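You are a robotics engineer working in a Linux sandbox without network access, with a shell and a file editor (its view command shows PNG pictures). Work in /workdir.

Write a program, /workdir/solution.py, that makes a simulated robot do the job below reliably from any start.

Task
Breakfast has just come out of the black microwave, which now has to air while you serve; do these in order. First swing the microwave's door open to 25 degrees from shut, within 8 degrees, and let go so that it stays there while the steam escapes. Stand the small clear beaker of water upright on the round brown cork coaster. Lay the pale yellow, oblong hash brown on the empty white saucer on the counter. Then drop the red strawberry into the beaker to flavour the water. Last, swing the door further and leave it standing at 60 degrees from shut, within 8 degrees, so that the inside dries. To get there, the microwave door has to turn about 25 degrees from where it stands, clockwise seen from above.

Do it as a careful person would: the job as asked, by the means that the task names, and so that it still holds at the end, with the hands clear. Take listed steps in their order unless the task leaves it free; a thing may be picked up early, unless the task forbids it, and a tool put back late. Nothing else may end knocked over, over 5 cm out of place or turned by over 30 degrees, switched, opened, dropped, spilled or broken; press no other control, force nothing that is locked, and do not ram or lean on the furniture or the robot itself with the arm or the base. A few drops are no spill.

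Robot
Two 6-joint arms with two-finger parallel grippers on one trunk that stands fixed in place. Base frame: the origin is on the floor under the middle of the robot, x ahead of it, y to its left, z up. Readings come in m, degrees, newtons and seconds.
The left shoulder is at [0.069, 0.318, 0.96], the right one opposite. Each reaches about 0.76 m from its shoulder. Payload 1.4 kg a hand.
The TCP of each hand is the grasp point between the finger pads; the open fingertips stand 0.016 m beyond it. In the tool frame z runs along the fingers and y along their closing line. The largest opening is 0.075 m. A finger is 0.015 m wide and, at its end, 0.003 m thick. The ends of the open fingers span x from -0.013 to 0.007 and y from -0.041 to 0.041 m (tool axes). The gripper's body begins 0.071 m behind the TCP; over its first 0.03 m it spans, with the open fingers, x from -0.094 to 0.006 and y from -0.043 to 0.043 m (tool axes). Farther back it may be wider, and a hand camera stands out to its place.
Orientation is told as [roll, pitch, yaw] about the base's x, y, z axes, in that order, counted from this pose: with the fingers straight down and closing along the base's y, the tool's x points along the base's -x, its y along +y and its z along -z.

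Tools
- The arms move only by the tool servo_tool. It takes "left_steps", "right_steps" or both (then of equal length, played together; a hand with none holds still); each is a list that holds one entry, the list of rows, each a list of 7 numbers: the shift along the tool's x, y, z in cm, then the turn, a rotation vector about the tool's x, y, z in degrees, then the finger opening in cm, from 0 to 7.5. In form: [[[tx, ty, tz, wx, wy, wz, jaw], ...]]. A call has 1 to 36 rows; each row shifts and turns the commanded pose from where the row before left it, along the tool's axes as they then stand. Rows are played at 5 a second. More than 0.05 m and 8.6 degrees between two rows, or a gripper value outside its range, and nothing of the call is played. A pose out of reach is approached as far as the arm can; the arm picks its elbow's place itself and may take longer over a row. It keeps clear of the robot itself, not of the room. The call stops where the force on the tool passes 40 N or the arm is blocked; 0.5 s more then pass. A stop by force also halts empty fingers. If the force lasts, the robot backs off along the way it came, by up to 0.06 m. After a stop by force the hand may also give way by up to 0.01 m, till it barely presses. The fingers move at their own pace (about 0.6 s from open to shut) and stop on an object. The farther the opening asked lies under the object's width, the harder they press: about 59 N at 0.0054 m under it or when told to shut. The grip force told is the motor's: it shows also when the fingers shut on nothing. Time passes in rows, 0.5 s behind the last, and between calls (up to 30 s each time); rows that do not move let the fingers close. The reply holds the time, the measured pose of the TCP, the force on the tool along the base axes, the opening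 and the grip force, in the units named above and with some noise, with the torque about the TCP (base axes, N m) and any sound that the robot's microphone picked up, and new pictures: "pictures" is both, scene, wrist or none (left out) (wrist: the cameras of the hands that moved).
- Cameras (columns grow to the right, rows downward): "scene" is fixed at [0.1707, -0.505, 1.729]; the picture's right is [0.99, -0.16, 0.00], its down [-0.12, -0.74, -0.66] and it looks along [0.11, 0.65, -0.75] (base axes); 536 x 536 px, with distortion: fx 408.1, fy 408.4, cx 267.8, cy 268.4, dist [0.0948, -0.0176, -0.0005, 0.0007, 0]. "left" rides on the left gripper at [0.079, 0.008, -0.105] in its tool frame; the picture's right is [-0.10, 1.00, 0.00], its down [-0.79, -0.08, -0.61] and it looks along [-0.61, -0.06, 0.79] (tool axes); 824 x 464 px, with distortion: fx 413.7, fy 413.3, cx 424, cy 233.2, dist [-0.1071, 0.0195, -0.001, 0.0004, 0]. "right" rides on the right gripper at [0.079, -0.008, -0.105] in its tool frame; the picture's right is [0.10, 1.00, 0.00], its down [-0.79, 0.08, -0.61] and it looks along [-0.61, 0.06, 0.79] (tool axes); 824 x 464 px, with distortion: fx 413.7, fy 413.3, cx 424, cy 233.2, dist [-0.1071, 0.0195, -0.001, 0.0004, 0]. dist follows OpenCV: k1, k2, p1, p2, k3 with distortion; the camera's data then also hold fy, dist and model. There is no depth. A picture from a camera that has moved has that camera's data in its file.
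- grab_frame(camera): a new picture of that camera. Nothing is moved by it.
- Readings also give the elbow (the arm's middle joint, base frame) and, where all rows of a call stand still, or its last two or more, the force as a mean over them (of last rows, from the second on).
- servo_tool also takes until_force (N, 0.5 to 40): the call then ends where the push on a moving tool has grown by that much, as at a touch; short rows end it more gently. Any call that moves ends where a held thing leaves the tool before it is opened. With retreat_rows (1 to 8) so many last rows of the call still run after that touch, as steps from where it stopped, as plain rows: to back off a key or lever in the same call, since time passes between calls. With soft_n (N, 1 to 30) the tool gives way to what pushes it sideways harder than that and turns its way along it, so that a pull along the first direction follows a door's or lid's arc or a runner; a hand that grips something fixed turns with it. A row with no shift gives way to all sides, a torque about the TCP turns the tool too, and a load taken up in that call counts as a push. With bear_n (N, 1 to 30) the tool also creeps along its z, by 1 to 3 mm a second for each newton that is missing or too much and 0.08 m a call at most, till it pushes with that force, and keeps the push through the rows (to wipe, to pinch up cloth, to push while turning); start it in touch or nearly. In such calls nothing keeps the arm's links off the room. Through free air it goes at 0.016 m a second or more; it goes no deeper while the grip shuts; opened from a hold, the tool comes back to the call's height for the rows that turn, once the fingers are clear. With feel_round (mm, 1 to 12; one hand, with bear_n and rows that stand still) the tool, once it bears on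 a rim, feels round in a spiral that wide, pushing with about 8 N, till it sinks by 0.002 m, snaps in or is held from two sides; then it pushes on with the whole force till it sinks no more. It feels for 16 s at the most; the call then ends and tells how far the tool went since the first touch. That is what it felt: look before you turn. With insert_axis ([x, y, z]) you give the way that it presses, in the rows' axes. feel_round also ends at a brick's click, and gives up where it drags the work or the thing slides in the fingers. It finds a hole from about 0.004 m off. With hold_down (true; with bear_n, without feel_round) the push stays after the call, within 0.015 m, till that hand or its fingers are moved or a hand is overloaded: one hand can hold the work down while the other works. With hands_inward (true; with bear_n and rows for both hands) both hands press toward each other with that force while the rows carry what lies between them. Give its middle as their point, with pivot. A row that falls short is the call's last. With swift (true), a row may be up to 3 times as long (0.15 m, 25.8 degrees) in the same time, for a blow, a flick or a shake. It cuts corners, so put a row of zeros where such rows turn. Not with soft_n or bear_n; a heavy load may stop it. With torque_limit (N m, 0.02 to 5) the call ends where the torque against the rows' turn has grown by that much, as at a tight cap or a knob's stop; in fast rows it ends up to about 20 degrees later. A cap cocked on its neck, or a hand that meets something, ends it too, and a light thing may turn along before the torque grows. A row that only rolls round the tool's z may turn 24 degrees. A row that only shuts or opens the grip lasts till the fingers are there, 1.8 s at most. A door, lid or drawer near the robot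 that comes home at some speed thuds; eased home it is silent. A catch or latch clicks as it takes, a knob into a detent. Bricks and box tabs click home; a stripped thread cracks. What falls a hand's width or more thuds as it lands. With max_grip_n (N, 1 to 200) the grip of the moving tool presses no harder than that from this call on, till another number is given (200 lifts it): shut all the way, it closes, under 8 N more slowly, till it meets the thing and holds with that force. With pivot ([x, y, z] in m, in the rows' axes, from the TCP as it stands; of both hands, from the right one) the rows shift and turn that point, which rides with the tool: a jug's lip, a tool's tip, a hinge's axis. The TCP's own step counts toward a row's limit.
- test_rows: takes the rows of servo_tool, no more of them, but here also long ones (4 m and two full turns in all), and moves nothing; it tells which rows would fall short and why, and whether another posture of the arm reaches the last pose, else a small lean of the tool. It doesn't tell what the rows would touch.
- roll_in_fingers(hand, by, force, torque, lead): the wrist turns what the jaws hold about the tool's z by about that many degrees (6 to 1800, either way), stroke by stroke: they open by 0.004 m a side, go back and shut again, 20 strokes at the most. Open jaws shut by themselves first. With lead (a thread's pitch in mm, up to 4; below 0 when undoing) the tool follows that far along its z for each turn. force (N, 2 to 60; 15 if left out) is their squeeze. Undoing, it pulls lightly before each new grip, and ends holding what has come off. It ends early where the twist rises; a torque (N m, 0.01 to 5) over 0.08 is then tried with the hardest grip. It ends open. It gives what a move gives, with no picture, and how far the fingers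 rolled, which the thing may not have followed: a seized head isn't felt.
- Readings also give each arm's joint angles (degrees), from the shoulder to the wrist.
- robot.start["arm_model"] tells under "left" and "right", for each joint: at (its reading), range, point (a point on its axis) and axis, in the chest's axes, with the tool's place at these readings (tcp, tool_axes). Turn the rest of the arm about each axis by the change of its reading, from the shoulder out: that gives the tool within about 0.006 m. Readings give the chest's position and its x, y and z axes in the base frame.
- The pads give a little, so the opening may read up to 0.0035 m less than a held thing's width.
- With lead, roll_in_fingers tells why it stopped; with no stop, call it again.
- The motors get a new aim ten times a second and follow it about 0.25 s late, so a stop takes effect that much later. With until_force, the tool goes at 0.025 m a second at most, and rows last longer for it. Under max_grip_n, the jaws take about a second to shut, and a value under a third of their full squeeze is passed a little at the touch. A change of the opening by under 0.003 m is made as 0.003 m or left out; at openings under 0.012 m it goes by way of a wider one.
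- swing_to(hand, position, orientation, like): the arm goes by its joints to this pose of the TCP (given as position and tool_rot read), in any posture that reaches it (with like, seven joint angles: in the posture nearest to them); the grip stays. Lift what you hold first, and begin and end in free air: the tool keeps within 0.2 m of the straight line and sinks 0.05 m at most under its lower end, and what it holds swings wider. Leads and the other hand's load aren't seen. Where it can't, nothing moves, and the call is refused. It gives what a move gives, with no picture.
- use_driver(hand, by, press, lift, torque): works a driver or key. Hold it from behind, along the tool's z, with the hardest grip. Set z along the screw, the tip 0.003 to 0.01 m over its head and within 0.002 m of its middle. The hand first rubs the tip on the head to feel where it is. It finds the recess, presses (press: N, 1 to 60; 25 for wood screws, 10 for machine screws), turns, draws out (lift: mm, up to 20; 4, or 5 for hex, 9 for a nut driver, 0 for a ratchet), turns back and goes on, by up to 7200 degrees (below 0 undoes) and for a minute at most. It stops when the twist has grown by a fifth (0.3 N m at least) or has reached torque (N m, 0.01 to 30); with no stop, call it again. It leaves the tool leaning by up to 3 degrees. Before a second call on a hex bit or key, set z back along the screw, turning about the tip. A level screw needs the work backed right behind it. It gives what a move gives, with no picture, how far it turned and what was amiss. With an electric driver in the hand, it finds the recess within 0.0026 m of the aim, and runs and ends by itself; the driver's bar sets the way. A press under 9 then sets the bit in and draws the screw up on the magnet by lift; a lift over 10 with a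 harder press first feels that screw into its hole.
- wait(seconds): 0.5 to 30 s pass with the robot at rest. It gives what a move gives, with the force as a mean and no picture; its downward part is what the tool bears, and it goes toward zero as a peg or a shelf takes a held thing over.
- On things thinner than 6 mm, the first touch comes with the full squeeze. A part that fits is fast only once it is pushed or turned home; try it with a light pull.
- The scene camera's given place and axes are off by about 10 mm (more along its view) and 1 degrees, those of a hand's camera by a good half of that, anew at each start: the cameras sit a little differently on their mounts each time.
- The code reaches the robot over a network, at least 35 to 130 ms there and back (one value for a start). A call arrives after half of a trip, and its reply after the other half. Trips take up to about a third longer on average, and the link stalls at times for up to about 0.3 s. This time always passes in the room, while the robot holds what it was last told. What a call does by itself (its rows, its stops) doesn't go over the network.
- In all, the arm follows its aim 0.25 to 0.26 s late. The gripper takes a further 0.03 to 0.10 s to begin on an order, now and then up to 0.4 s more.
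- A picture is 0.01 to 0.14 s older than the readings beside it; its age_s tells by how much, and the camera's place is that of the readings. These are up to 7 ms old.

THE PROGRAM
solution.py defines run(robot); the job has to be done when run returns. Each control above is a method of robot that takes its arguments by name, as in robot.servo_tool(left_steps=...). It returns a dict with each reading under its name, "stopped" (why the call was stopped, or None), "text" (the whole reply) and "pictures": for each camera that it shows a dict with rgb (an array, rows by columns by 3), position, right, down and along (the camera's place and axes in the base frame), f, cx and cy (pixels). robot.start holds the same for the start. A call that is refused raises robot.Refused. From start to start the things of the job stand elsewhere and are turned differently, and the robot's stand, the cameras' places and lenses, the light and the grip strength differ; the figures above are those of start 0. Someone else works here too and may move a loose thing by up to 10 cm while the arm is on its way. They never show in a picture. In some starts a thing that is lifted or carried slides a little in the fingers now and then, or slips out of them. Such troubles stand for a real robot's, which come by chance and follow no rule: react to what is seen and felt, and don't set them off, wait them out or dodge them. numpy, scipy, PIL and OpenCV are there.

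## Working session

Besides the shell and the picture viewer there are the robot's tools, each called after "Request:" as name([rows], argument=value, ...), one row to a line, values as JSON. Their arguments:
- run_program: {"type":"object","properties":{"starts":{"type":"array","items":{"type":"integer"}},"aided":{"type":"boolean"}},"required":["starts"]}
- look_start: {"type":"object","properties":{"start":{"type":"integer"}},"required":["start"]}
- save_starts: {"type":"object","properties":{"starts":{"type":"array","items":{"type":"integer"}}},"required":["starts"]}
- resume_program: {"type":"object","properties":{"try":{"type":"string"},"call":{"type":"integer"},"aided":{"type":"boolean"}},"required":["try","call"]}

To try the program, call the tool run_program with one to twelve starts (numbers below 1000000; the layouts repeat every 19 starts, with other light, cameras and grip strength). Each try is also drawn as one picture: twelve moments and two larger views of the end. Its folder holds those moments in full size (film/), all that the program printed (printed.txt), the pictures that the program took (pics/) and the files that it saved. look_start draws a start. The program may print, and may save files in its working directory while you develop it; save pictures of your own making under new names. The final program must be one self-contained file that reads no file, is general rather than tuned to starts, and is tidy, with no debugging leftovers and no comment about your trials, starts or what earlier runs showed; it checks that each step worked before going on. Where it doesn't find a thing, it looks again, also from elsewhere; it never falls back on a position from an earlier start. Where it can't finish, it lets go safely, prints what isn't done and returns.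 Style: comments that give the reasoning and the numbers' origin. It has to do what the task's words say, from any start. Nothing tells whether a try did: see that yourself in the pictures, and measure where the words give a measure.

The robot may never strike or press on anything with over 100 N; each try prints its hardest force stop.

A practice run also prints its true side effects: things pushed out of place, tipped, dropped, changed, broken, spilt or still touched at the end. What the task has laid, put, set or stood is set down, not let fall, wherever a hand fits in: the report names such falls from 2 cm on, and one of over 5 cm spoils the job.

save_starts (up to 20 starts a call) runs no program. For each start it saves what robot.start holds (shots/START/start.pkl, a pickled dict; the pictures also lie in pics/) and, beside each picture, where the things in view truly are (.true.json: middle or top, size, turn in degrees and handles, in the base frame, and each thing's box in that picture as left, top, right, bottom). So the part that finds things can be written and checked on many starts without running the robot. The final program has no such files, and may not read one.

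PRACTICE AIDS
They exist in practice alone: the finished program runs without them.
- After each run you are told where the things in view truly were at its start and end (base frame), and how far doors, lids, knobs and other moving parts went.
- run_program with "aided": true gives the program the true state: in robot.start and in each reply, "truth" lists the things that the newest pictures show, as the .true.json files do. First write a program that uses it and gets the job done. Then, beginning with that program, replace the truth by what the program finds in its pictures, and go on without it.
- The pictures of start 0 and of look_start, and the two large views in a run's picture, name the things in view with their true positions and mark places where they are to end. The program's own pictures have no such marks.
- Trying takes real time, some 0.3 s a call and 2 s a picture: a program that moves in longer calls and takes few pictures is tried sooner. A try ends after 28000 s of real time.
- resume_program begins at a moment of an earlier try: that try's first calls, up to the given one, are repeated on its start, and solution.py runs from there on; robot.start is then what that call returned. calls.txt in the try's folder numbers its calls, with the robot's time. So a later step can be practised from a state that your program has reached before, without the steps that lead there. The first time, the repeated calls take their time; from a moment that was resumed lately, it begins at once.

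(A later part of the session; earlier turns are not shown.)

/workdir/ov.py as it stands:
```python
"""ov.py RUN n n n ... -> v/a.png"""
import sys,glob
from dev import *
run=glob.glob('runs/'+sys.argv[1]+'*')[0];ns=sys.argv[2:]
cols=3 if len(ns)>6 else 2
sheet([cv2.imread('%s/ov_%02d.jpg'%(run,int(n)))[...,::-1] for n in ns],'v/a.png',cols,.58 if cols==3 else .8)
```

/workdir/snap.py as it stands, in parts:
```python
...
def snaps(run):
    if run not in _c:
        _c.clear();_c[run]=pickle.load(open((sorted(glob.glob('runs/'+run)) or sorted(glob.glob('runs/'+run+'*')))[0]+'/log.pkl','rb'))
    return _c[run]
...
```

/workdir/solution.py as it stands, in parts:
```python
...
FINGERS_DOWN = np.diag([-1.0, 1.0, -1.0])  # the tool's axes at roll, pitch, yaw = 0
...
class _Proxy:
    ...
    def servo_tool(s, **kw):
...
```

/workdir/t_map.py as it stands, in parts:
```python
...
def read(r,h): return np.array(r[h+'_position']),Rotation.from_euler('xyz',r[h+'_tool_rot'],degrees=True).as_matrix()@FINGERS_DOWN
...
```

```bash
cd /workdir && sed -n '/pick_up hash/,/pick_up straw/p' runs/028_start7605/log.txt | cut -c1-220 | head -120
```

```text
>> pick_up hash brown
 #66 t120.3 r n16 jaw7.5 [ 0.2379 -0.2571  1.04  ] err [-0.4  1.2 -1.1] 0.2 F [0.7, 1.7, 0.6] gap 0.075 0.1   
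PLAN hash brown 5.4 left [180.   0.  30.   6.   0.]
 #67 t124.9 l n16 jaw7.5 [0.4719 0.2016 0.9126] err [ 2.1 -1.1  3.5] 0.6 F [-8.1, 0.4, -1.0] gap 0.0744 0.0   
 #68 t126.2 l n2 jaw6.8 [0.4719 0.2003 0.9123] err [ 2.1 -2.4  3.2] 0.8 F [-4.5, -0.2, -1.1] gap 0.0684 0.0 {'max_grip_n': 200}  
 #69 t127.0 l n1 jaw6.8 [0.472  0.2003 0.9123] err [ 2.2 -2.4  3.2] 0.8 F [-3.7, 0.9, -1.3] gap 0.0684 0.0   
LOOK 17 l lev 0.8493 door 24.0 coas v0.3 s0.95 f0.9 x2| stra v1.0 s0.75 f0.8 x9| LOST ['hash brown'] 
 #70 t128.8 l n2 jaw6.8 [0.472  0.2002 0.9124] err [ 2.2 -2.5  3.3] 0.8 F [-4.1, 1.5, -1.1] gap 0.0684 0.1   
 #71 t130.0 l n3 jaw6.8 [0.474  0.1992 0.9146] err [ 2.  -1.   2.1] 0.6 F [0.7, -0.6, 0.7] gap 0.0684 0.1   
 #72 t131.0 l n2 jaw7.5 [0.473  0.1994 0.9144] err [ 1.  -0.8  1.9] 0.4 F [-2.1, 0.0, -1.6] gap 0.0744 0.0   
!! pick_up the hash brown is not in front of the hand
 #73 t133.1 l n7 jaw7.5 [0.4738 0.1976 0.9808] err [ 1.3 -2.2 -0. ] 0.3 F [-1.4, 0.4, -3.0] gap 0.0744 0.1   
>> inspect 
 #74 t134.9 l n6 jaw7.5 [0.4678 0.2119 0.9807] err [ 1.3 -0.3  2.8] 0.4 F [-8.3, 1.3, -4.1] gap 0.0744 0.1   
 #75 t135.8 l n1 jaw7.5 [0.4677 0.2116 0.9808] err [ 1.2 -0.6  2.9] 0.4 F [-5.3, 1.7, -1.9] gap 0.0744 0.0   
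LOOK 18 l lev 0.8493 door 24.0 coas v0.6 s0.94 f0.8 x1| stra v1.0 s0.83 f0.8 x1| beak v0.9 s0.81 f0.2 x6| LOST ['hash brown'] 
 #76 t138.7 l n8 jaw7.5 [0.4487 0.1997 0.9786] err [ 2.9 -1.3 -0.2] 0.2 F [3.0, -0.1, 1.0] gap 0.0744 0.2   
 #77 t139.5 l n1 jaw7.5 [0.4487 0.1998 0.9786] err [ 2.9 -1.2 -0.2] 0.2 F [5.5, -1.7, 2.0] gap 0.0744 0.2   
LOOK 19 l lev 0.8495 door 23.9 coas v0.5 s0.94 f0.9 x2| stra v0.3 s1.00 f0.9 x7| beak v1.0 s0.83 f0.5 x1| LOST ['hash brown'] 
 #78 t142.3 l n8 jaw7.5 [0.4359 0.1783 0.9791] err [-0.4 -0.9 -0.3] 0.2 F [-0.2, 0.7, -2.0] gap 0.0744 0.0   
 #79 t143.1 l n1 jaw7.5 [0.436  0.1783 0.9792] err [-0.3 -0.9 -0.2] 0.2 F [0.2, 0.3, -1.5] gap 0.0744 0.0   
LOOK 20 l lev 0.8495 door 23.9 hash v1.0 s0.78 f0.9 x0|  
>> pick_up hash brown
 #80 t146.6 l n11 jaw7.5 [0.2416 0.312  1.0443] err [0.4 0.9 2.5] 0.8 F [2.6, -0.7, 1.7] gap 0.0744 0.0   
PLAN hash brown 8.5 left [ 0.   -8.   38.   -6.   -0.01]
 #81 t152.0 l n19 jaw7.5 [0.4853 0.2108 0.8992] err [ 2.2 -2.3 -1.2] 0.3 F [2.1, -1.2, 0.6] gap 0.0744 0.1   
 #82 t153.0 l n2 jaw6.8 [0.4849 0.2114 0.899 ] err [ 1.8 -1.7 -1.4] 0.3 F [5.7, -2.5, 0.0] gap 0.0684 0.1 {'max_grip_n': 200}  
 #83 t153.8 l n1 jaw6.8 [0.4849 0.2114 0.899 ] err [ 1.8 -1.7 -1.4] 0.3 F [4.2, -3.0, 0.9] gap 0.0684 0.1   
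LOOK 21 l lev 0.8496 door 23.1 hash v1.0 s0.66 f1.0 x4| door v0.3 s0.94 f0.7 x5|  
 #84 t156.0 l n5 jaw6.8 [0.4914 0.2254 0.8899] err [ 2.9 -1.5  2.8] 0.8 F [1.7, -2.3, 0.3] gap 0.0684 0.0 {'until_force': 22.0}  
 #85 t156.9 l n1 jaw6.8 [0.4902 0.2272 0.8886] err [1.7 0.3 1.5] 0.4 F [-1.5, 1.0, -0.3] gap 0.0684 0.1   
 #86 t157.7 l n1 jaw6.8 [0.4893 0.2275 0.8874] err [0.8 0.6 0.3] 0.2 F [2.3, -1.3, 1.9] gap 0.0684 0.1   
SETTLE 4.3 1.0 
 #87 t158.5 l n1 jaw6.8 [0.4893 0.2276 0.8873] err [0.8 0.7 0.2] 0.1 F [1.0, -0.2, 2.2] gap 0.0684 0.0   
LOOK 22 l lev 0.8498 door 22.8 hash v1.0 s0.70 f1.0 x3| door v0.2 s1.00 f0.7 x3|  
 #88 t160.5 l n5 jaw6.8 [0.4936 0.2367 0.8737] err [ 1.9 -2.   1.7] 0.4 F [0.4, -0.3, 1.9] gap 0.0684 0.1 {'until_force': 22.0}  
 #89 t161.3 l n1 jaw6.8 [0.491  0.2376 0.8711] err [-0.7 -1.1 -0.9] 0.1 F [0.2, -1.8, 1.5] gap 0.0684 0.0   
 #90 t162.1 l n1 jaw6.8 [0.4911 0.2388 0.8711] err [-0.6  0.1 -0.9] 0.2 F [-0.9, -0.2, -0.1] gap 0.0684 0.1   
SETTLE 3.3 1.1 
 #91 t163.0 l n1 jaw6.8 [0.4911 0.2389 0.8711] err [-0.6  0.2 -0.9] 0.2 F [-0.7, 0.6, 0.5] gap 0.0684 0.0   
LOOK 23 l lev 0.8498 door 22.8 hash v1.0 s0.84 f1.0 x1|  
 #92 t164.4 l n3 jaw6.8 [0.492  0.2397 0.8708] err [ 0.4  0.9 -0.9] 0.3 F [6.6, -2.6, 0.6] gap 0.0684 0.0 {'until_force': 22.0}  
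SETTLE 1.4 1.4 
 #93 t165.6 l n2 jaw6.3 [0.4913 0.2402 0.8706] err [-0.3  1.4 -1.1] 0.3 F [3.3, -1.1, 0.2] gap 0.0636 0.1   
 #94 t166.8 l n3 jaw5.7 [0.4905 0.2401 0.8705] err [-1.1  1.3 -1.2] 0.3 F [-1.0, 0.4, -0.8] gap 0.0576 0.0 {'max_grip_n': 2.2}  
 #95 t167.8 l n1 jaw6.3 [0.4903 0.2401 0.8705] err [-1.3  1.3 -1.2] 0.3 F [-1.4, 0.3, -0.7] gap 0.0627 0.0 {'max_grip_n': 200}  
 #96 t168.8 l n1 jaw5.7 [0.4908 0.2402 0.8705] err [-0.8  1.4 -1.2] 0.2 F [3.0, -0.9, 0.9] gap 0.0567 0.4 {'max_grip_n': 200}  
 #97 t170.0 l n1 jaw6.2 [0.4909 0.2408 0.8704] err [-0.7  2.  -1.3] 0.3 F [1.3, -0.4, 0.1] gap 0.0618 0.0 {'max_grip_n': 200}  
 #98 t171.2 l n1 jaw5.6 [0.4907 0.2408 0.8704] err [-0.9  2.  -1.3] 0.3 F [-0.2, -0.9, -0.6] gap 0.0561 1.9 {'max_grip_n': 200} stopped in row 1 (left hand): the held thing left the tool; the commanded pose is now the me
 #99 t172.0 l n1 jaw6.1 [0.4907 0.2403 0.8702] err [ 0.  -0.5 -0.2] 0.1 F [-0.1, -0.3, 0.5] gap 0.0612 0.1 {'max_grip_n': 200}  
 #100 t172.8 l n1 jaw5.5 [0.4908 0.2403 0.8702] err [ 0.1 -0.5 -0.2] 0.1 F [0.9, -0.3, 0.5] gap 0.0558 2.5 {'max_grip_n': 200}  
 #101 t173.8 l n2 jaw0.0 [0.4908 0.2403 0.8702] err [ 0.1 -0.5 -0.2] 0.1 F [-0.4, 0.4, 0.3] gap 0.0558 2.3 {'max_grip_n': 1.54}  
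 #102 t175.7 l n6 jaw0.0 [0.4884 0.2403 0.8895] err [-2.3 -0.2 -5.7] 1.2 F [2.5, -0.8, -3.2] gap 0.0555 2.4   
 #103 t176.5 l n1 jaw0.0 [0.4925 0.2405 0.8948] err [ 1.8  0.  -0.4] 0.3 F [0.3, 0.2, -2.7] gap 0.0555 2.5   
SETTLE 6.1 1.9 load
 #104 t177.3 l n1 jaw0.0 [0.4925 0.2406 0.8948] err [ 1.8  0.1 -0.4] 0.3 F [1.2, -0.6, -2.5] gap 0.0555 2.3   
LOOK 24 l lev 0.8498 door 22.7 door v0.3 s0.89 f0.9 x1|  HELD hash brown [ 1.7  0.  26.8] rot [-5. -4. 81.] v0.8 s0.37 true []
>> set_down 
 #105 t186.4 l n36 jaw0.0 [0.3157 0.3296 0.9889] err [-59.9 -46.3  77.4] 27.8 F [0.5, -1.2, -3.4] gap 0.0555 2.3   
 #106 t190.6 l n11 jaw0.0 [0.3775 0.3771 0.9141] err [1.9 1.2 2.6] 1.0 F [0.2, -0.5, -0.3] gap 0.0279 0.0  stopped in row 11 (left hand): the held thing left the tool; the commanded pose is now the measured one stopped i
!! set_down the hash brown slipped out of the fingers
>> recover 
JAW 0 left true [0.3765 0.375  0.9124] h61 t39 lean-1 z-level 0.0625
 #107 t191.7 l n2 jaw0.0 [0.3774 0.377  0.9141] err [-0.1 -0.1  0. ] 0.1 F [0.4, -1.0, -0.8] gap 0.0123 0.1   
 #108 t192.7 l n2 jaw0.0 [0.3774 0.3768 0.9141] err [-0.1 -0.3  0. ] 0.1 F [0.6, -0.3, 0.3] gap 0.0006 0.1   
 #109 t194.7 l n7 jaw0.0 [0.3747 0.3768 0.9749] err [-2.4 -0.1 -1.7] 0.4 F [-0.7, -0.4, -3.4] gap 0.0006 0.1   
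JAW 0.075 left true [0.374  0.3746 0.9733] h61 t38 lean-0 z-level 0.1234
 #110 t196.3 l n2 jaw7.5 [0.3747 0.3765 0.9768] err [-2.4 -0.4  0.2] 0.2 F [-0.5, -0.3, -2.0] gap 0.075 0.2   
>> confirm 
 #111 t197.2 l n1 jaw7.5 [0.3748 0.3765 0.9769] err [-2.3 -0.4  0.3] 0.2 F [-0.1, -1.0, -2.1] gap 0.075 0.1   
LOOK 25 l lev 0.8495 door 23.3 sauc v0.5 s1.00 f1.1 x1| hash v0.5 s1.00 f1.0 x0| door v0.5 s0.77 f0.8 x7|  
>> pick_up strawberry
```

```bash
cd /workdir && python ov.py 028_start7605 21 23 24 25 && cp v/a.png v/b.png && python ov.py 028_start7602 26 27 28 34
```

```text
(no output)
```

View /workdir/v/b.png

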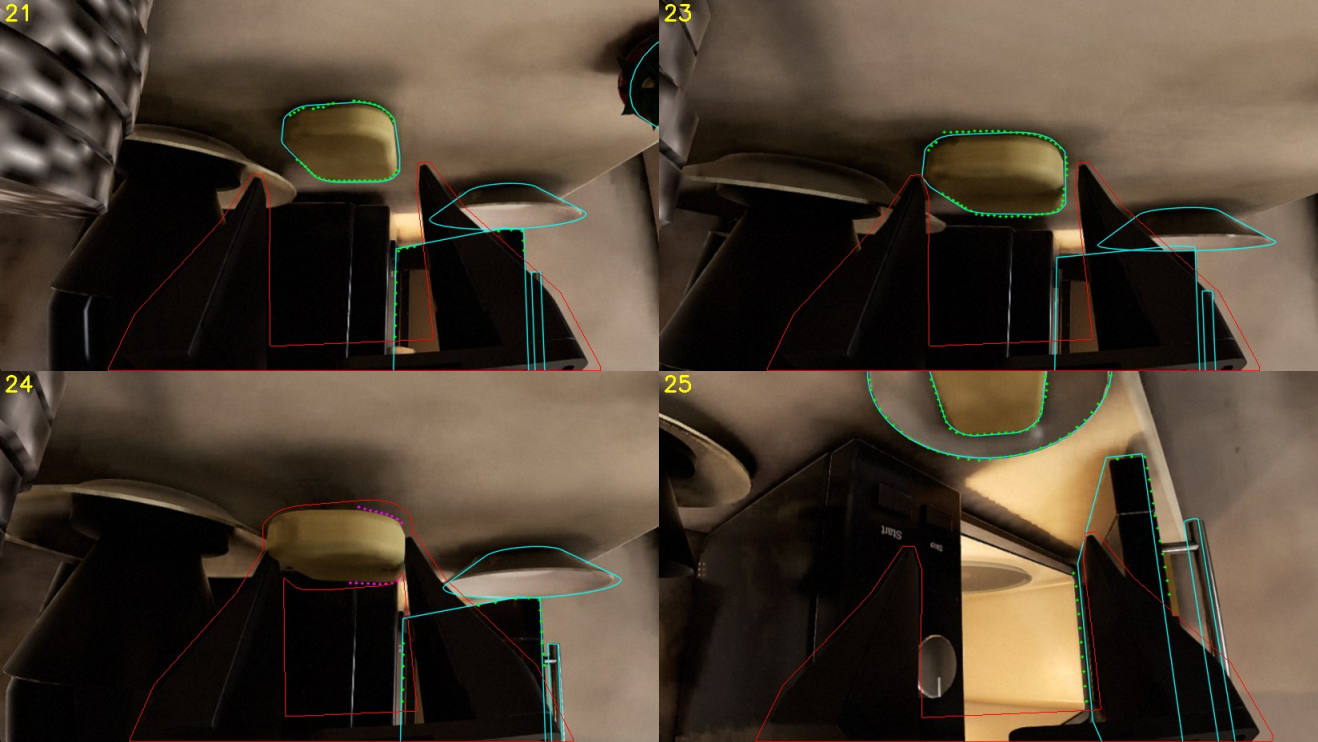

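View /workdir/v/a.png

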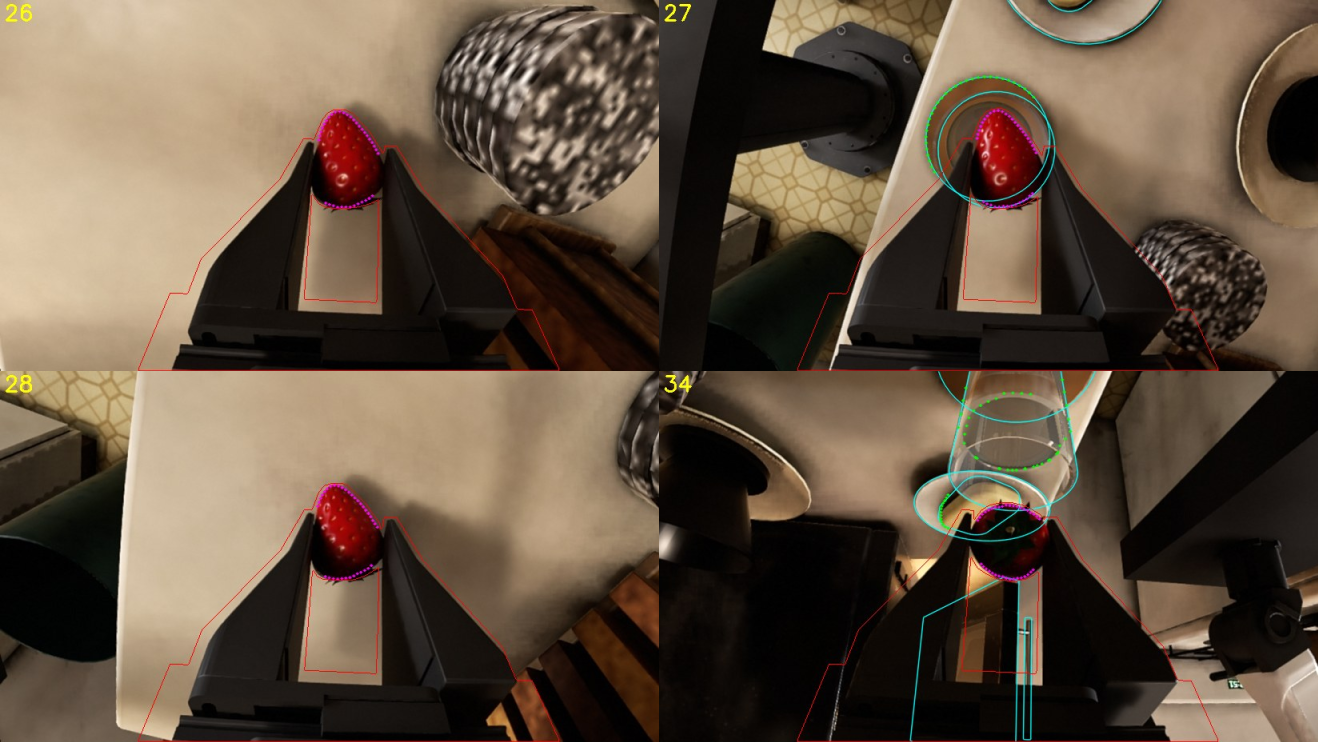

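```bash
cd /workdir && cp solution.py /tmp/solution_028.py && cat > tmp_a.py <<'EOF'
from snap import *
st,L,S=snaps('028_start7605')
a=L[104][0]['left_steps'][0];b=L[105][0]['left_steps'][0]
print(len(a),len(b)); print(L[105][1]['text'][:900])
open('solution.py','w').write('''
A=%r
B=%r
def run(robot):
    for rows in (A[:9],A[9:18],A[18:27],A[27:],B[:4],B[4:8],B[8:]):
        r=robot.servo_tool(left_steps=[rows],pictures="wrist")
        print(r["left_position"],r["left_finger_gap"],r["stopped"],[(t["centre"],t.get("yaw")) for t in r.get("truth",[]) if t["name"]=="hash brown"])
'''%([[float(x) for x in r] for r in a],[[float(x) for x in r] for r in b]))
EOF
python tmp_a.py; sed -n 103,108p runs/028_start7605/calls.txt | cut -c1-150
```

```text
36 11
time: 190.6
left_position: [0.3775, 0.3771, 0.9141]
left_tool_rot: [-4.7, -38.5, 62.6]
left_force: [0.2, -0.5, -0.3]
left_ft_torque: [0.02, -0.02, 0.07]
left_finger_gap: 0.0279
left_grip_force: 0.0
left_joint angles: [-4.7, -3.5, 0.0, 127.3, 29.2, 118.9, 49.2]
left_elbow: [0.064, 0.3, 1.2241]
right_position: [0.2375, -0.2576, 1.04]
right_tool_rot: [-1.6, -18.8, 8.4]
right_force: [0.6, 0.4, -0.9]
right_ft_torque: [0.02, -0.03, 0.0]
right_finger_gap: 0.075
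right_grip_force: 0.0
right_joint angles: [15.3, -24.9, 0.0, 109.6, 76.8, 93.8, 6.6]
right_elbow: [-0.028, -0.3241, 1.1999]
left joints allow a turn about the tool's z of: [180.0, -70.0]
chest position: [0.0001, -0.0002, 0.9601]
chest axes: [[1.0, 0.0, 0.0], [0.0, 1.0, 0.0], [0.0, 0.0, 1.0]]
stopped in row 11 (left hand): the held thing left the tool; the commanded pose is now the measured one
103 176.5 s servo_tool
104 177.3 s servo_tool
105 186.4 s servo_tool
106 190.6 s servo_tool
107 191.7 s servo_tool
108 192.7 s servo_tool
```

Request:
resume_program(try="028_start7605", call=104, aided=true)

```text
start 7605: the program ran to its end; ended at 192 s after 7 calls; force stops 0; side effects: none; picture: runs/029_start7605/film.png
truly, at the start (base frame, m): microwave door middle [0.493, 0.676, 1.006], turned to 0.0 degrees (shut 0.0, open 100.0); water beaker middle [0.382, -0.134, 0.89], turned -27.0 degrees; cork coaster middle [0.36, 0.11, 0.853], turned 87.0 degrees; hash brown middle [0.473, 0.182, 0.858], turned -92.0 degrees; side saucer middle [0.384, 0.389, 0.863], turned -91.0 degrees; strawberry middle [0.367, 0.19, 0.865], turned -15.0 degrees; microwave start button middle [0.477, 0.404, 0.901], slid to -0.0 (shut 0.0, open 0.002); microwave stop button middle [0.477, 0.449, 0.901], slid to -0.0 (shut 0.0, open 0.002); microwave time dial middle [0.468, 0.427, 1.012], turned to 0.0 degrees (shut 0.0, open 330.0); funnel middle [0.6, -0.223, 0.97], turned -90.0 degrees; stone coaster middle [0.556, 0.117, 0.888], turned -90.0 degrees; stone coaster middle [0.556, 0.117, 0.877], turned -90.0 degrees; stone coaster middle [0.557, 0.115, 0.899], turned -90.0 degrees; stone coaster middle [0.556, 0.115, 0.91], turned -90.0 degrees; saucer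 middle [0.618, 0.27, 0.863], turned -80.0 degrees; stone coaster middle [0.557, 0.114, 0.866], turned -90.0 degrees
truly, at the end (base frame, m): microwave door middle [0.415, 0.687, 1.006], turned to 23.7 degrees (shut 0.0, open 100.0); water beaker middle [0.359, 0.111, 0.896], turned -26.0 degrees; cork coaster middle [0.36, 0.11, 0.853], turned 86.0 degrees; hash brown middle [0.401, 0.298, 0.858], turned -167.0 degrees; side saucer middle [0.384, 0.389, 0.863], turned -91.0 degrees; strawberry middle [0.367, 0.19, 0.865], turned -15.0 degrees; microwave start button middle [0.477, 0.404, 0.901], slid to -0.0 (shut 0.0, open 0.002); microwave stop button middle [0.477, 0.449, 0.901], slid to -0.0 (shut 0.0, open 0.002); saucer middle [0.618, 0.27, 0.863], turned -80.0 degrees; microwave time dial middle [0.468, 0.427, 1.012], turned to 0.0 degrees (shut 0.0, open 330.0); coffee dripper middle [0.623, 0.268, 0.946], turned -20.0 degrees; stone coaster middle [0.556, 0.117, 0.888], turned -90.0 degrees; stone coaster middle [0.556, 0.117, 0.877], turned -90.0 degrees; stone coaster middle [0.557, 0.115, 0.899], turned -90.0 degrees; stone coaster middle [0.556, 0.115, 0.91], turned -90.0 degrees; stone coaster middle [0.557, 0.114, 0.866], turned -90.0 degrees
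truly, parts that move: microwave door turns from 0 (shut) to 100 (open) degrees: 0 at the start, 0 to 23.8 on the way, 23.7 at the end; microwave start button slides from 0 (shut) to 2 (open) mm: -0 at the start, -0 to -0 on the way, -0 at the end; microwave stop button slides from 0 (shut) to 2 (open) mm: -0 at the start, -0 to -0 on the way, -0 at the end; microwave time dial turns from 0 (shut) to 330 (open) degrees: 0 at the start, 0 to 0 on the way, 0 at the end; microwave turntable turns from 0 (shut) to 90 (open) degrees: 0 at the start, 0 to 0 on the way, 0 at the end
[0.4228, 0.2711, 0.9778] 0.0555 None [([0.425, 0.283, 0.963], -107.0)]
[0.4217, 0.2882, 0.9655] 0.0555 None [([0.426, 0.301, 0.951], -127.0)]
[0.4118, 0.3083, 0.9478] 0.0393 stopped in row 9 (left hand): the held thing left the tool; the commanded pose is now the measured one [([0.401, 0.298, 0.858], -167.0)]
[0.4095, 0.308, 0.9475] 0.0123 stopped in row 1 (left hand): the held thing left the tool; the commanded pose is now the measured one [([0.401, 0.298, 0.858], -167.0)]
[0.439, 0.3175, 0.9292] 0.0006 None [([0.401, 0.298, 0.858], -167.0)]
[0.479, 0.3337, 0.9049] 0.0006 None [([0.401, 0.298, 0.858], -167.0)]
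[0.4971, 0.3413, 0.8886] 0.0006 None [([0.401, 0.298, 0.858], -167.0)]
```

```bash
cd /workdir && cp /tmp/solution_028.py solution.py && ls runs/029_start7605/pics/ && python - <<'EOF'
import cv2,glob,numpy as np
f=sorted(glob.glob('runs/029_start7605/pics/*left.png'))[:4]
im=[cv2.resize(cv2.imread(x),None,fx=.75,fy=.75) for x in f]
cv2.imwrite('v/a.png',np.vstack([np.hstack(im[:2]),np.hstack(im[2:4])]))
EOF
sed -n '/def grasp_gently/,/^    def [a-z_]*(/p' src/e_hand.py; sed -n 294,348p src/f_job.py
```

```text
129_left.json
129_left.png
130_left.json
130_left.png
132_left.json
132_left.png
133_left.json
133_left.png
134_left.json
134_left.png
135_left.json
135_left.png
136_left.json
136_left.png
138_left.json
138_left.png
    def grasp_gently(self, width, force):
        """Shuts the fingers on soft food of about this width.

        Told to shut with a small force, they may run on for some millimetres after the touch,
        and at about 3 N a millimetre that makes a dent. So they are sent to ever smaller
        openings, 0.6 mm at a time, each by way of a wider one since they make no step under
        3 mm. Once they press, a limit below that force keeps them where they are.
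        """
        self.set_jaw(width + 0.009)
        opening = self.jaw = width + 0.003
        self.send(np.zeros((3, 6)), max_grip_n=force)
        while self.grip_force < force and opening > width - 0.011:
            opening = min(opening - 0.0002, self.gap - 0.0006)
            for jaw in (opening + 0.006, opening):
                self.jaw = jaw
                self.send(np.zeros((1, 6)), max_grip_n=NO_GRIP_LIMIT)
        self.jaw = 0
        self.send(np.zeros((2, 6)), max_grip_n=max(0.7 * force, 1))

    def photograph(self):

    @staticmethod
    def release_poses(load, goal, turns, pitches):
        """Tool poses that have the load level and centred at the goal, turned and pitched."""
        shape, position, axes = load
        middle = (shape.points.min(axis=0) + shape.points.max(axis=0)) / 2
        tool = about_z(turns) @ axes.T @ about_y(pitches)
        pose = goal + middle[2] * UP - tool @ (position + axes @ middle), tool
        return tips_above(pose, GRIPS[shape].release, goal[2] + GRIPS[shape].tips)

    def release_plans(self, hand, load, goal, now):
        """Turns, pitches and their costs for letting the load go; now: the tool's axes."""
        shape = load[0]
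        grip = GRIPS[shape]
        rolled = shape is STRAWBERRY and goal[2] > self.world.level + 0.03  # it may drop in any way up
        swing, pitches = grid(range(-140, 141, 10), (0, -15, 15, -30, 30) if rolled else (0,))
        turns = heading_of(now @ load[2]) + swing
        poses = self.release_poses(load, goal, turns, pitches)
        cost = 0.5 * (swing / 60) ** 2 + 0.3 * (pitches / 15) ** 2 + self.repetition(poses)
        if shape is HASH_BROWN and goal[2] < self.world.level + 0.003:  # laid aside,
            cost += 6 * np.sin(np.radians(turns)) ** 2  # it should point at the robot
        around = dict(gap=grip.release, without=[shape, *self.under(goal)])
        cost += hand.strain(*poses, load=load_spheres(*load), **around)
        for pose in (raised(poses, grip.above), backed_off(poses, grip.hover)):
            cost += 0.3 * hand.strain(*pose, load=np.zeros((0, 4)), **around)
        return turns, pitches, cost

    def regrasp_cost(self, shape):
        """The cost of laying the thing aside to take it anew, which rises with each attempt.

        The hash brown can only be taken across. Turned to point at the robot, it allows the
        flat holds from the front that fit in between the microwave and its open door.
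        """
        askew = abs(self.world.pose(shape)[1][1, 0]) > 0.35
        return 5 + len(self.tried) if shape is HASH_BROWN and askew else np.inf

    def grasp_plans(self, shape):
        """Cost, hand and hold of the grasps that allow a good release too, the best first."""
        grip, plans = GRIPS[shape], []
        holds = np.array(grid(grip.turns, grip.skews, grip.tilts, grip.leans, grip.shifts))
        _, skews, tilts, leans, shifts = holds
        poses = self.grasp_poses(shape, *holds)
        around = dict(gap=grip.opening, without=[shape, *self.under(self.world.place(shape))])
        for hand in self.hands:
            across = ramp(-hand.side * self.world.place(shape)[1], 0, 0.4)  # into the other arm's half
            cost = ((tilts - grip.tilts[0]) / 30) ** 2 + 4 * across + self.repetition(poses)
            # The farthest skew, lean and shift each cost about as much as 0.015 less clearance;
            # but skewed fingers would twist the wide hash brown.
            for values, weight in ((skews, 16 if shape is HASH_BROWN else 2.5), (leans, 1.5), (shifts, 1.0)):
                cost += weight * (values / max(abs(values).max(), 1e-9)) ** 2
            for weight, pose in ((1, poses), (0.3, raised(poses, 0.02)),
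                                 (0.3, backed_off(poses, grip.hover))):
                live = np.isfinite(cost)
                cost[live] += weight * hand.strain(pose[0][live], pose[1][live], **around)
            for index in cheapest(cost, 30):
```

View /workdir/v/a.png

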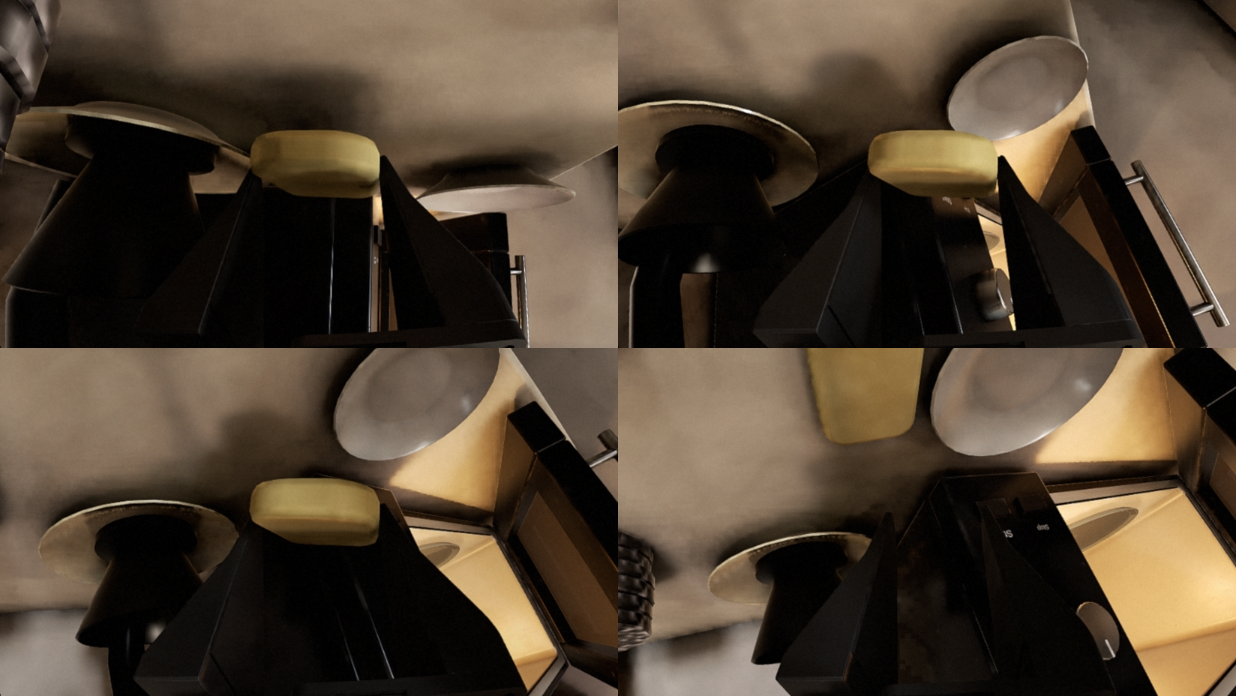

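```bash
cd /workdir && cat > tmp_a.py <<'EOF'
from snap import *
st,L,S=snaps('028_start7605')
a=L[104][0]['left_steps'][0];b=L[105][0]['left_steps'][0]
open('solution.py','w').write('''
A=%r
B=%r
def run(robot):
    r=robot.servo_tool(left_steps=[[[0,0,0,0,0,0,0]]*2],max_grip_n=4.5);print(r["left_grip_force"],r["time"])
    for rows in (A[:9],A[9:18],A[18:27],A[27:],B[:4],B[4:8],B[8:]):
        r=robot.servo_tool(left_steps=[rows],pictures="wrist")
        print(r["time"],r["left_position"],r["left_finger_gap"],r["left_grip_force"],r["stopped"],[(t["centre"],t.get("yaw")) for t in r.get("truth",[]) if t["name"]=="hash brown"])
'''%([[float(x) for x in r] for r in a],[[float(x) for x in r] for r in b]))
EOF
python tmp_a.py; grep -l "slipped" runs/0[12]*/printed.txt | tr '\n' ' '
```

```text
runs/025_start5706/printed.txt runs/028_start7605/printed.txt 
```

Request:
resume_program(try="028_start7605", call=104, aided=true)

```text
start 7605: the program ran to its end; ended at 194 s after 8 calls; force stops 0; side effects: none; picture: runs/030_start7605/film.png
truly, at the start (base frame, m): microwave door middle [0.493, 0.676, 1.006], turned to 0.0 degrees (shut 0.0, open 100.0); water beaker middle [0.382, -0.134, 0.89], turned -27.0 degrees; cork coaster middle [0.36, 0.11, 0.853], turned 87.0 degrees; hash brown middle [0.473, 0.182, 0.858], turned -92.0 degrees; side saucer middle [0.384, 0.389, 0.863], turned -91.0 degrees; strawberry middle [0.367, 0.19, 0.865], turned -15.0 degrees; microwave start button middle [0.477, 0.404, 0.901], slid to -0.0 (shut 0.0, open 0.002); microwave stop button middle [0.477, 0.449, 0.901], slid to -0.0 (shut 0.0, open 0.002); microwave time dial middle [0.468, 0.427, 1.012], turned to 0.0 degrees (shut 0.0, open 330.0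); funnel middle [0.6, -0.223, 0.97], turned -90.0 degrees; stone coaster middle [0.556, 0.117, 0.888], turned -90.0 degrees; stone coaster middle [0.556, 0.117, 0.877], turned -90.0 degrees; stone coaster middle [0.557, 0.115, 0.899], turned -90.0 degrees; stone coaster middle [0.556, 0.115, 0.91], turned -90.0 degrees; saucer middle [0.618, 0.27, 0.863], turned -80.0 degrees; stone coaster middle [0.557, 0.114, 0.866], turned -90.0 degrees
truly, at the end (base frame, m): microwave door middle [0.415, 0.687, 1.006], turned to 23.7 degrees (shut 0.0, open 100.0); water beaker middle [0.359, 0.111, 0.896], turned -26.0 degrees; cork coaster middle [0.36, 0.11, 0.853], turned 86.0 degrees; hash brown middle [0.498, 0.253, 0.858], turned -97.0 degrees; side saucer middle [0.384, 0.389, 0.863], turned -91.0 degrees; strawberry middle [0.367, 0.19, 0.865], turned -15.0 degrees; microwave start button middle [0.477, 0.404, 0.901], slid to -0.0 (shut 0.0, open 0.002); microwave stop button middle [0.477, 0.449, 0.901], slid to -0.0 (shut 0.0, open 0.002); microwave time dial middle [0.468, 0.427, 1.012], turned to 0.0 degrees (shut 0.0, open 330.0); saucer middle [0.618, 0.27, 0.863], turned -80.0 degrees; coffee dripper middle [0.623, 0.268, 0.946], turned -20.0 degrees; stone coaster middle [0.556, 0.117, 0.888], turned -90.0 degrees; stone coaster middle [0.556, 0.117, 0.877], turned -90.0 degrees; stone coaster middle [0.556, 0.115, 0.91], turned -90.0 degrees; stone coaster middle [0.557, 0.115, 0.899], turned -90.0 degrees; stone coaster middle [0.557, 0.114, 0.866], turned -90.0 degrees
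truly, parts that move: microwave door turns from 0 (shut) to 100 (open) degrees: 0 at the start, 0 to 23.7 on the way, 23.7 at the end; microwave start button slides from 0 (shut) to 2 (open) mm: -0 at the start, -0 to -0 on the way, -0 at the end; microwave stop button slides from 0 (shut) to 2 (open) mm: -0 at the start, -0 to -0 on the way, -0 at the end; microwave time dial turns from 0 (shut) to 330 (open) degrees: 0 at the start, 0 to 0 on the way, 0 at the end
0.2 179.7
182.2 [0.4245, 0.2716, 0.9732] 0.0009 0.0 None [([0.498, 0.253, 0.858], -97.0)]
184.7 [0.4215, 0.2907, 0.9606] 0.0009 0.1 None [([0.498, 0.253, 0.858], -97.0)]
187.1 [0.4133, 0.308, 0.9456] 0.0009 0.1 None [([0.498, 0.253, 0.858], -97.0)]
189.6 [0.3151, 0.3294, 0.9886] 0.0009 0.1 None [([0.498, 0.253, 0.858], -97.0)]
191.0 [0.3367, 0.3465, 0.9609] 0.0009 0.2 None [([0.498, 0.253, 0.858], -97.0)]
192.4 [0.3624, 0.3652, 0.9287] 0.0009 0.1 None [([0.498, 0.253, 0.858], -97.0)]
193.7 [0.3763, 0.3765, 0.9098] 0.0009 0.1 None [([0.498, 0.253, 0.858], -97.0)]
```

```bash
cd /workdir && cp /tmp/solution_028.py solution.py && cat src/e_hand.py | sed -n '/    def strain/,/    def grasp_firmly/p'
```

```text
    def strain(self, position, axes, **surroundings):
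        """A cost for each pose, infinite if it is out of reach or in something."""
        room = joint_room(self.joints(position, axes))
        cost = np.full(len(position), np.inf)
        reached = room > 0
        if np.ndim(surroundings.get("door_angles")):
            surroundings["door_angles"] = surroundings["door_angles"][reached]
        if reached.any():
            clearance = self.room.clearance(self, position[reached], axes[reached], **surroundings)
            cost[reached] = (2 * ramp(room[reached], 14, 0) ** 2
                             + 10 * ((0.03 - np.minimum(clearance, 0.03)) / 0.03) ** 3
                             + np.where(clearance < -0.003, np.inf, 0))
        return cost

    def squeeze(self, waypoints):
        """By how much (m) the way falls short of the room wanted: at worst, and summed up."""
        legs = [straight(start, end, np.linspace(0, 1, 2 + int(way_length(start, end) / 0.008)))
                for start, end in zip(waypoints, waypoints[1:])]
        position, axes = joined(legs)
        joints = self.joints(position, axes)
        room = joint_room(joints)
        # A degree beyond a joint's limit, or of a sudden swing of a joint, counts as 0.01 m.
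        overreach = 0.01 * (np.maximum(min(room[0], 0) - 0.3 - room, 0)
                            + np.maximum(abs(np.gradient(joints, axis=0)).max(axis=1) - 12, 0))
        clearance = self.room.clearance(self, position, axes)
        # Close to an end, the way need not be much freer than that end itself.
        gone = np.append(0, np.cumsum(way_length((position[:-1], axes[:-1]), (position[1:], axes[1:]))))
        wanted = np.minimum(clearance[0] + 0.1 * gone, clearance[-1] + 0.1 * (gone[-1] - gone))
        wanted = np.minimum(wanted - 0.003, TRAVEL_CLEARANCE)
        short = np.maximum(wanted - clearance, 0) + overreach
        # Half of the room wanted is the least that will do.
        return (short - np.maximum(wanted, 0.004) / 2).max(), short.sum()

    def route(self, goal):
        """The waypoints of a free way to the goal, the simplest first; None if there is none."""
        start = self.pose
        options = [[]]
        for rise in (0, 0.015, 0.03, 0.05, 0.08, 0.12):
            top = max(start[0][2], goal[0][2]) + rise
            up, over = raised(start, top - start[0][2]), raised(goal, top - goal[0][2])
            options += [[up], [over], [up, over]]
        if not self.load:
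            options += [[backed_off(start, back), backed_off(goal, on)]
                        for back in (0, 0.05, 0.1) for on in (0, 0.05, 0.1)]
        tried = []
        for vias in options:
            tried.append((*self.squeeze([start, *vias, goal]), vias))
            if tried[-1][1] == 0:
                return [via for via in vias
                        if min(way_length(via, start), way_length(via, goal)) > 0.001] + [goal]
        # Otherwise three waypoints are moved about at random, and what frees the way is kept.
        # Water may only be turned about the vertical.
        tipping = 0 if self.load and self.load[0] is BEAKER else 0.6
        lowest = min(start[0][2], goal[0][2])
        vias = list(zip(*straight(start, goal, [0.2, 0.5, 0.8])))
        best = (*self.squeeze([start, *vias, goal]), vias)
        for _ in range(700):
            size = self.random.choice([0.005, 0.015, 0.04])
            shift = self.random.normal(0, size, 3)
            turned = turn(self.random.normal(0, size * 6, 3) * [tipping, tipping, 1])
            chosen = self.random.random(3) < 0.5
            vias = [(np.maximum(via[0] + shift, [-1, -1, lowest]), turned @ via[1]) if moved else via
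                    for via, moved in zip(best[2], chosen)]
            best = min(best, (*self.squeeze([start, *vias, goal]), vias), key=lambda way: way[1])
            if best[1] == 0:
                break
        worst, _, vias = min(tried + [best], key=lambda way: way[0])
        return vias + [goal] if worst <= 0 else None

    def rise(self, height):
        """Goes up to this height over the counter, and back if need be, as far as is free."""
        start = self.pose
        missing = self.world.level + height - start[0][2]
        if missing < 0.005:
            return
        back = -start[0] * [1, 1, 0] / norm(start[0][:2])
        for share in (1, 0.6, 0.3):
            for slope in (0, 0.5, 1):
                goal = start[0] + share * missing * (UP + slope * back), start[1]
                if self.squeeze([start, goal])[0] <= 0:
                    return self.move(goal, step=CARRY)

    def travel(self, goals):
        """Goes to the first of the goals to which there is a way, and returns its index."""
        for index, goal in enumerate(goals):
            waypoints = self.route(goal)
            if waypoints:
                self.move(*waypoints, step=CARRY if self.load else TRAVEL)
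                self.check_arrival(MOVE_ERROR)
                return index
        raise Trouble(f"there is no free way for the {self.name} arm")
```

```bash
cd /workdir && cat > tmp_a.py <<'EOF'
import glob,re
for d in sorted(glob.glob('runs/02[2-8]_*')):
    try: t=open(d+'/log.txt').read()
    except: continue
    for seg in t.split('>> pick_up ')[1:]:
        if not seg.startswith('hash'): continue
        p=re.findall(r'PLAN hash brown (\S+) (\w+) \[(.*?)\]',seg);h=re.findall(r'HELD hash brown \[(.*?)\] rot \[(.*?)\] v\S+ s(\S+)',seg)
        if not h and 'slipped' not in seg: continue
        g=re.findall(r'jaw0.0 .*? gap (\S+) (\S+)',seg)
        print(d[5:8],d[14:],p[-1][0] if p else '',' '.join(p[-1][2].split()) if p else '','|',' '.join(h[0][0].split()) if h else '','|',' '.join(h[-1][0].split()) if h else '',g[0] if g else '','SLIP' if 'slipped' in seg else '')
EOF
python tmp_a.py
```

```text
022 1900 5.0 0. 0. 0. -6. 0. | -1.2 -0.3 24.5 | -1. -1.6 24.2 ('0.054', '2.7') 
022 1902 2.4 0. 0. 10. -6. 0. | 1.6 -0.6 23.4 | -2.8 -1.9 26.7 ('0.053', '4.7') 
022 1903 12.8 0. 0. -10. -6. 0.01 | 8.3 -0.5 24.6 | 6.1 0.4 27.2 ('0.0542', '3.2') 
022 1904 5.9 0. 0. 0. -6. -0.01 | -11.4 -0.5 24.8 | -12.6 -0.4 27.2 ('0.0541', '3.1') 
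022 1905 2.6 0. 0. 25. 0. 0. | 5.8 -1.2 20.4 | 7.4 -1. 25.3 ('0.0532', '2.9') 
022 1909 6.4 0. 0. 15. -6. -0.01 | -7.2 0. 26.6 | -7.9 0.9 29. ('0.0544', '2.5') 
023 1907 3.4 0. 0. 25. -6. 0. | 6.5 0. 24.5 | 5.2 0.6 26.8 ('0.0536', '2.6') 
024 3808 2.8 0. 0. 10. -6. 0. | 1. -0.1 24.5 | 0.9 1.1 24.7 ('0.053', '5.4') 
024 3810 10.4 180. 0. 46. 6. 0.01 | 5.2 -0. 27.9 | 5.2 -0. 27.9 ('0.0546', '2.1') 
024 3811 2.6 180. 0. 30. 0. 0.01 | -5.8 -0.8 28.8 | -4.3 -0.6 26.6 ('0.0521', '5.4') 
024 3813 5.0 0. 0. 15. -6. 0. | 3.1 0. 24. | 2.7 1.4 23.9 ('0.0528', '4.9') 
024 3816 6.1 0. 0. 30. -6. 0. | 5.4 0.2 23.2 | 5.1 -0.3 24.7 ('0.0536', '3.1') 
024 3817 2.7 0. 0. 5. -6. 0. | -1.2 -0.3 24.3 | -1.8 -0.5 27. ('0.0536', '2.6') 
024 3818 5.5 0. 0. 25. 0. -0.01 | 0.5 -0.5 24.4 | 0.5 -0.8 25.4 ('0.0528', '5.0') 
025 5701 6.5 0. 0. 15. 0. 0. | 1.7 -0. 24.9 | 1.1 -0.2 26.2 ('0.0518', '21.3') 
025 5703 15.5 0. 0. -10. 0. 0. | -3.1 -0.2 22.6 | -2.1 -1. 22.7 ('0.0528', '3.9') 
025 5706 11.2 180. 0. 46. 6. 0.01 | 3.1 -0.5 27.5 | 3.1 -0.5 27.5 ('0.0532', '5.1') SLIP
025 5706 4.2 0. 0. -10. 0. 0.01 | 5.7 -0.1 23.9 | 5.7 -0.1 23.9 ('0.0528', '3.0') SLIP
025 5706 2.6 0. 0. 10. 0. 0. | 2.9 -0.9 21. | 2.1 -0.8 21. ('0.052', '4.9') 
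025 5711 2.7 180. 0. -20. 0. 0. | -7.6 0.2 18.3 | -8.3 0.4 17.3 ('0.0534', '1.6') 
025 5712 3.9 0. 0. 10. -6. 0. | 2.8 -0.3 22.9 | -2.8 -0.7 31.6 ('0.0538', '2.7') 
025 5712 1.4 0. 0. 10. 0. 0. | 1.6 0.6 20. | -1.5 -0.6 24.6 ('0.053', '3.0') 
025 5712 3.6 0. 0. 30. 0. 0. | 5.2 0.2 21.7 | 3.1 -0.4 24.2 ('0.0528', '2.6') 
025 5714 4.4 0. 0. -10. 0. 0.01 | 8.3 0.3 21.9 | 7.4 -0.2 24.2 ('0.0532', '2.3') 
025 5715 10.0 0. 0. -10. 0. 0. | -2.4 -0.6 20.9 | -3.4 0.1 20.9 ('0.0519', '5.8') 
025 5718 3.7 180. 0. 30. 0. 0. | 5.6 -1.2 18.1 | 5.7 -0.2 20.4 ('0.0527', '2.6') 
027 7601 5.2 0. 0. 10. -6. -0.01 | -9.9 1.2 26. | -9.9 1.2 26. ('0.054', '2.7') 
027 7603 8.3 0. 0. -5. 6. 0. | -0.5 -1.4 23.5 | -1.1 -1.1 23.4 ('0.0542', '2.7') 
027 7603 1.7 0. 0. 38. 0. 0. | 5.9 -0.7 21.1 | 4.1 -0.4 23.7 ('0.0522', '5.8') 
027 7606 11.2 0. 0. -5. -6. 0.01 | 8.6 -1.4 22.6 | 8.6 -1.7 22.5 ('0.0543', '2.9') 
027 7611 2.6 180. 0. 30. 0. 0.01 | -1.9 -0.5 24.1 | -1.9 -0.2 24.4 ('0.0524', '3.5') 
027 7612 3.3 0. 0. 10. -6. 0. | 2.6 -0.9 22.5 | 2.3 -0.7 22.8 ('0.0539', '2.8') 
027 7614 6.3 0. 0. 15. -6. 0. | 3.3 0. 24.6 | 2.7 0.3 24.5 ('0.0531', '4.4') 
027 7615 9.7 0. 0. -5. 0. 0.01 | 11.2 -0.8 19.9 | 11.3 -1.2 19.8 ('0.0528', '2.5') 
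027 7615 1.4 0. 0. 30. 0. 0. | 2.6 -0.2 21.9 | 1.7 -0.5 23.2 ('0.0533', '2.2') 
027 7618 6.9 0. -8. 30. 0. 0. | 6.1 -0.2 19. | 5.9 -0.6 19.2 ('0.0556', '3.0') 
028 7600 5.8 0. 0. 0. -6. 0. | -1.6 0.1 22.3 | -1.4 -1.3 22.6 ('0.0541', '2.4') 
028 7602 3.1 0. 0. 10. -6. 0. | 2.1 0.7 23. | 1.9 1. 22.7 ('0.0539', '2.6') 
028 7604 5.2 0. 0. 0. -6. 0. | -0.3 0.6 21.5 | 0.1 1.1 21.8 ('0.0537', '3.1') 
028 7605 8.5 0. -8. 38. -6. -0.01 | 1.7 0. 26.8 | 1.7 0. 26.8 ('0.0558', '2.3') SLIP
028 7607 3.4 0. 0. 25. -6. 0. | 5.7 0. 22.6 | 3.3 0.6 24. ('0.0531', '6.0') 
028 7608 3.3 0. 0. 10. -6. 0. | 0.9 -0.3 23. | -0.1 -0.4 23.1 ('0.054', '3.0') 
028 7609 4.8 0. 0. 15. -6. -0.01 | -5.5 0. 27.1 | -5.1 1.6 27.2 ('0.0537', '2.6') 
028 7610 9.9 180. 0. 46. 6. 0.01 | 4. -0. 27.2 | 4. -0. 27.2 ('0.054', '3.5') 
```

```bash
cd /workdir && grep -n "jaw0.0" runs/025_start5701/log.txt | grep "gap 0.05[123]" | head -8 | cut -c1-200; cat > tmp_a.py <<'EOF'
from snap import *
st,L,S=snaps('028_start7605')
calls=[[[float(x) for x in r] for r in L[i][0]['left_steps'][0]] for i in (101,102,104,105)]
R=Rotation.from_euler('xyz',L[91][1]['left_tool_rot'],degrees=True).as_matrix()@FINGERS_DOWN
d=(R.T@[0,0,-float(sys.argv[1])]).tolist()
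open('solution.py','w').write('''
C=%r
D=%r
def run(robot):
    def go(rows,**k):
        r=robot.servo_tool(left_steps=[rows],**k)
        return r
    def show(r): print(r["time"],r["left_position"],r["left_finger_gap"],r["left_grip_force"],r["stopped"])
    z=[0.]*6
    show(go([D+[0,0,0,6.8]]));go([z+[6.3]]*2);r=go([z+[5.7]]*3,max_grip_n=2.2);o=.057
    while r["left_grip_force"]<2.2 and o>.043:
        o=min(o-.0002,r["left_finger_gap"]-.0006)
        for j in (o+.006,o): r=go([z+[j*100]],max_grip_n=200)
    show(go([z+[0]]*2,max_grip_n=1.54))
    for rows in C: show(go(rows,pictures="wrist"))
    show(robot.wait(seconds=15))
'''%(calls,d))
EOF
python tmp_a.py 0.25
```

```text
133: #92 t154.1 l n2 jaw0.0 [0.4944 0.232  0.8703] err [2.3 0.1 1.2] 0.8 F [-1.2, 0.0, 1.7] gap 0.0518 21.3 {'max_grip_n': 1.54}  
135: #93 t155.9 l n6 jaw0.0 [0.4919 0.2345 0.8904] err [-2.5  2.4 -4.9] 1.0 F [-6.1, 1.2, -2.8] gap 0.0522 5.7   
136: #94 t156.7 l n1 jaw0.0 [0.493  0.2318 0.893 ] err [-1.4 -0.3 -2.3] 0.6 F [-2.1, 0.0, -1.5] gap 0.0522 6.4   
138: #95 t157.5 l n1 jaw0.0 [0.493  0.232  0.8931] err [-1.4 -0.1 -2.2] 0.6 F [-0.1, -0.1, -1.7] gap 0.0522 6.0   
140: #96 t162.4 l n17 jaw0.0 [0.3687 0.2401 0.9131] err [ 0.5 -2.   1.2] 0.6 F [-0.3, -0.1, 1.5] gap 0.0522 5.9   
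142: #97 t163.2 l n1 jaw0.0 [0.3687 0.2401 0.913 ] err [ 0.5 -2.   1.1] 0.6 F [-0.1, -0.3, 1.7] gap 0.0522 5.9   
145: #98 t165.3 l n5 jaw0.0 [0.3701 0.2419 0.8954] err [ 1.1 -0.5  0.2] 0.3 F [-1.0, 1.4, -0.6] gap 0.0522 5.3   
147: #99 t166.9 l n5 jaw0.0 [0.3697 0.2425 0.8881] err [0.7 0.1 0.9] 0.3 F [0.7, -0.7, 0.9] gap 0.0522 6.4   
```

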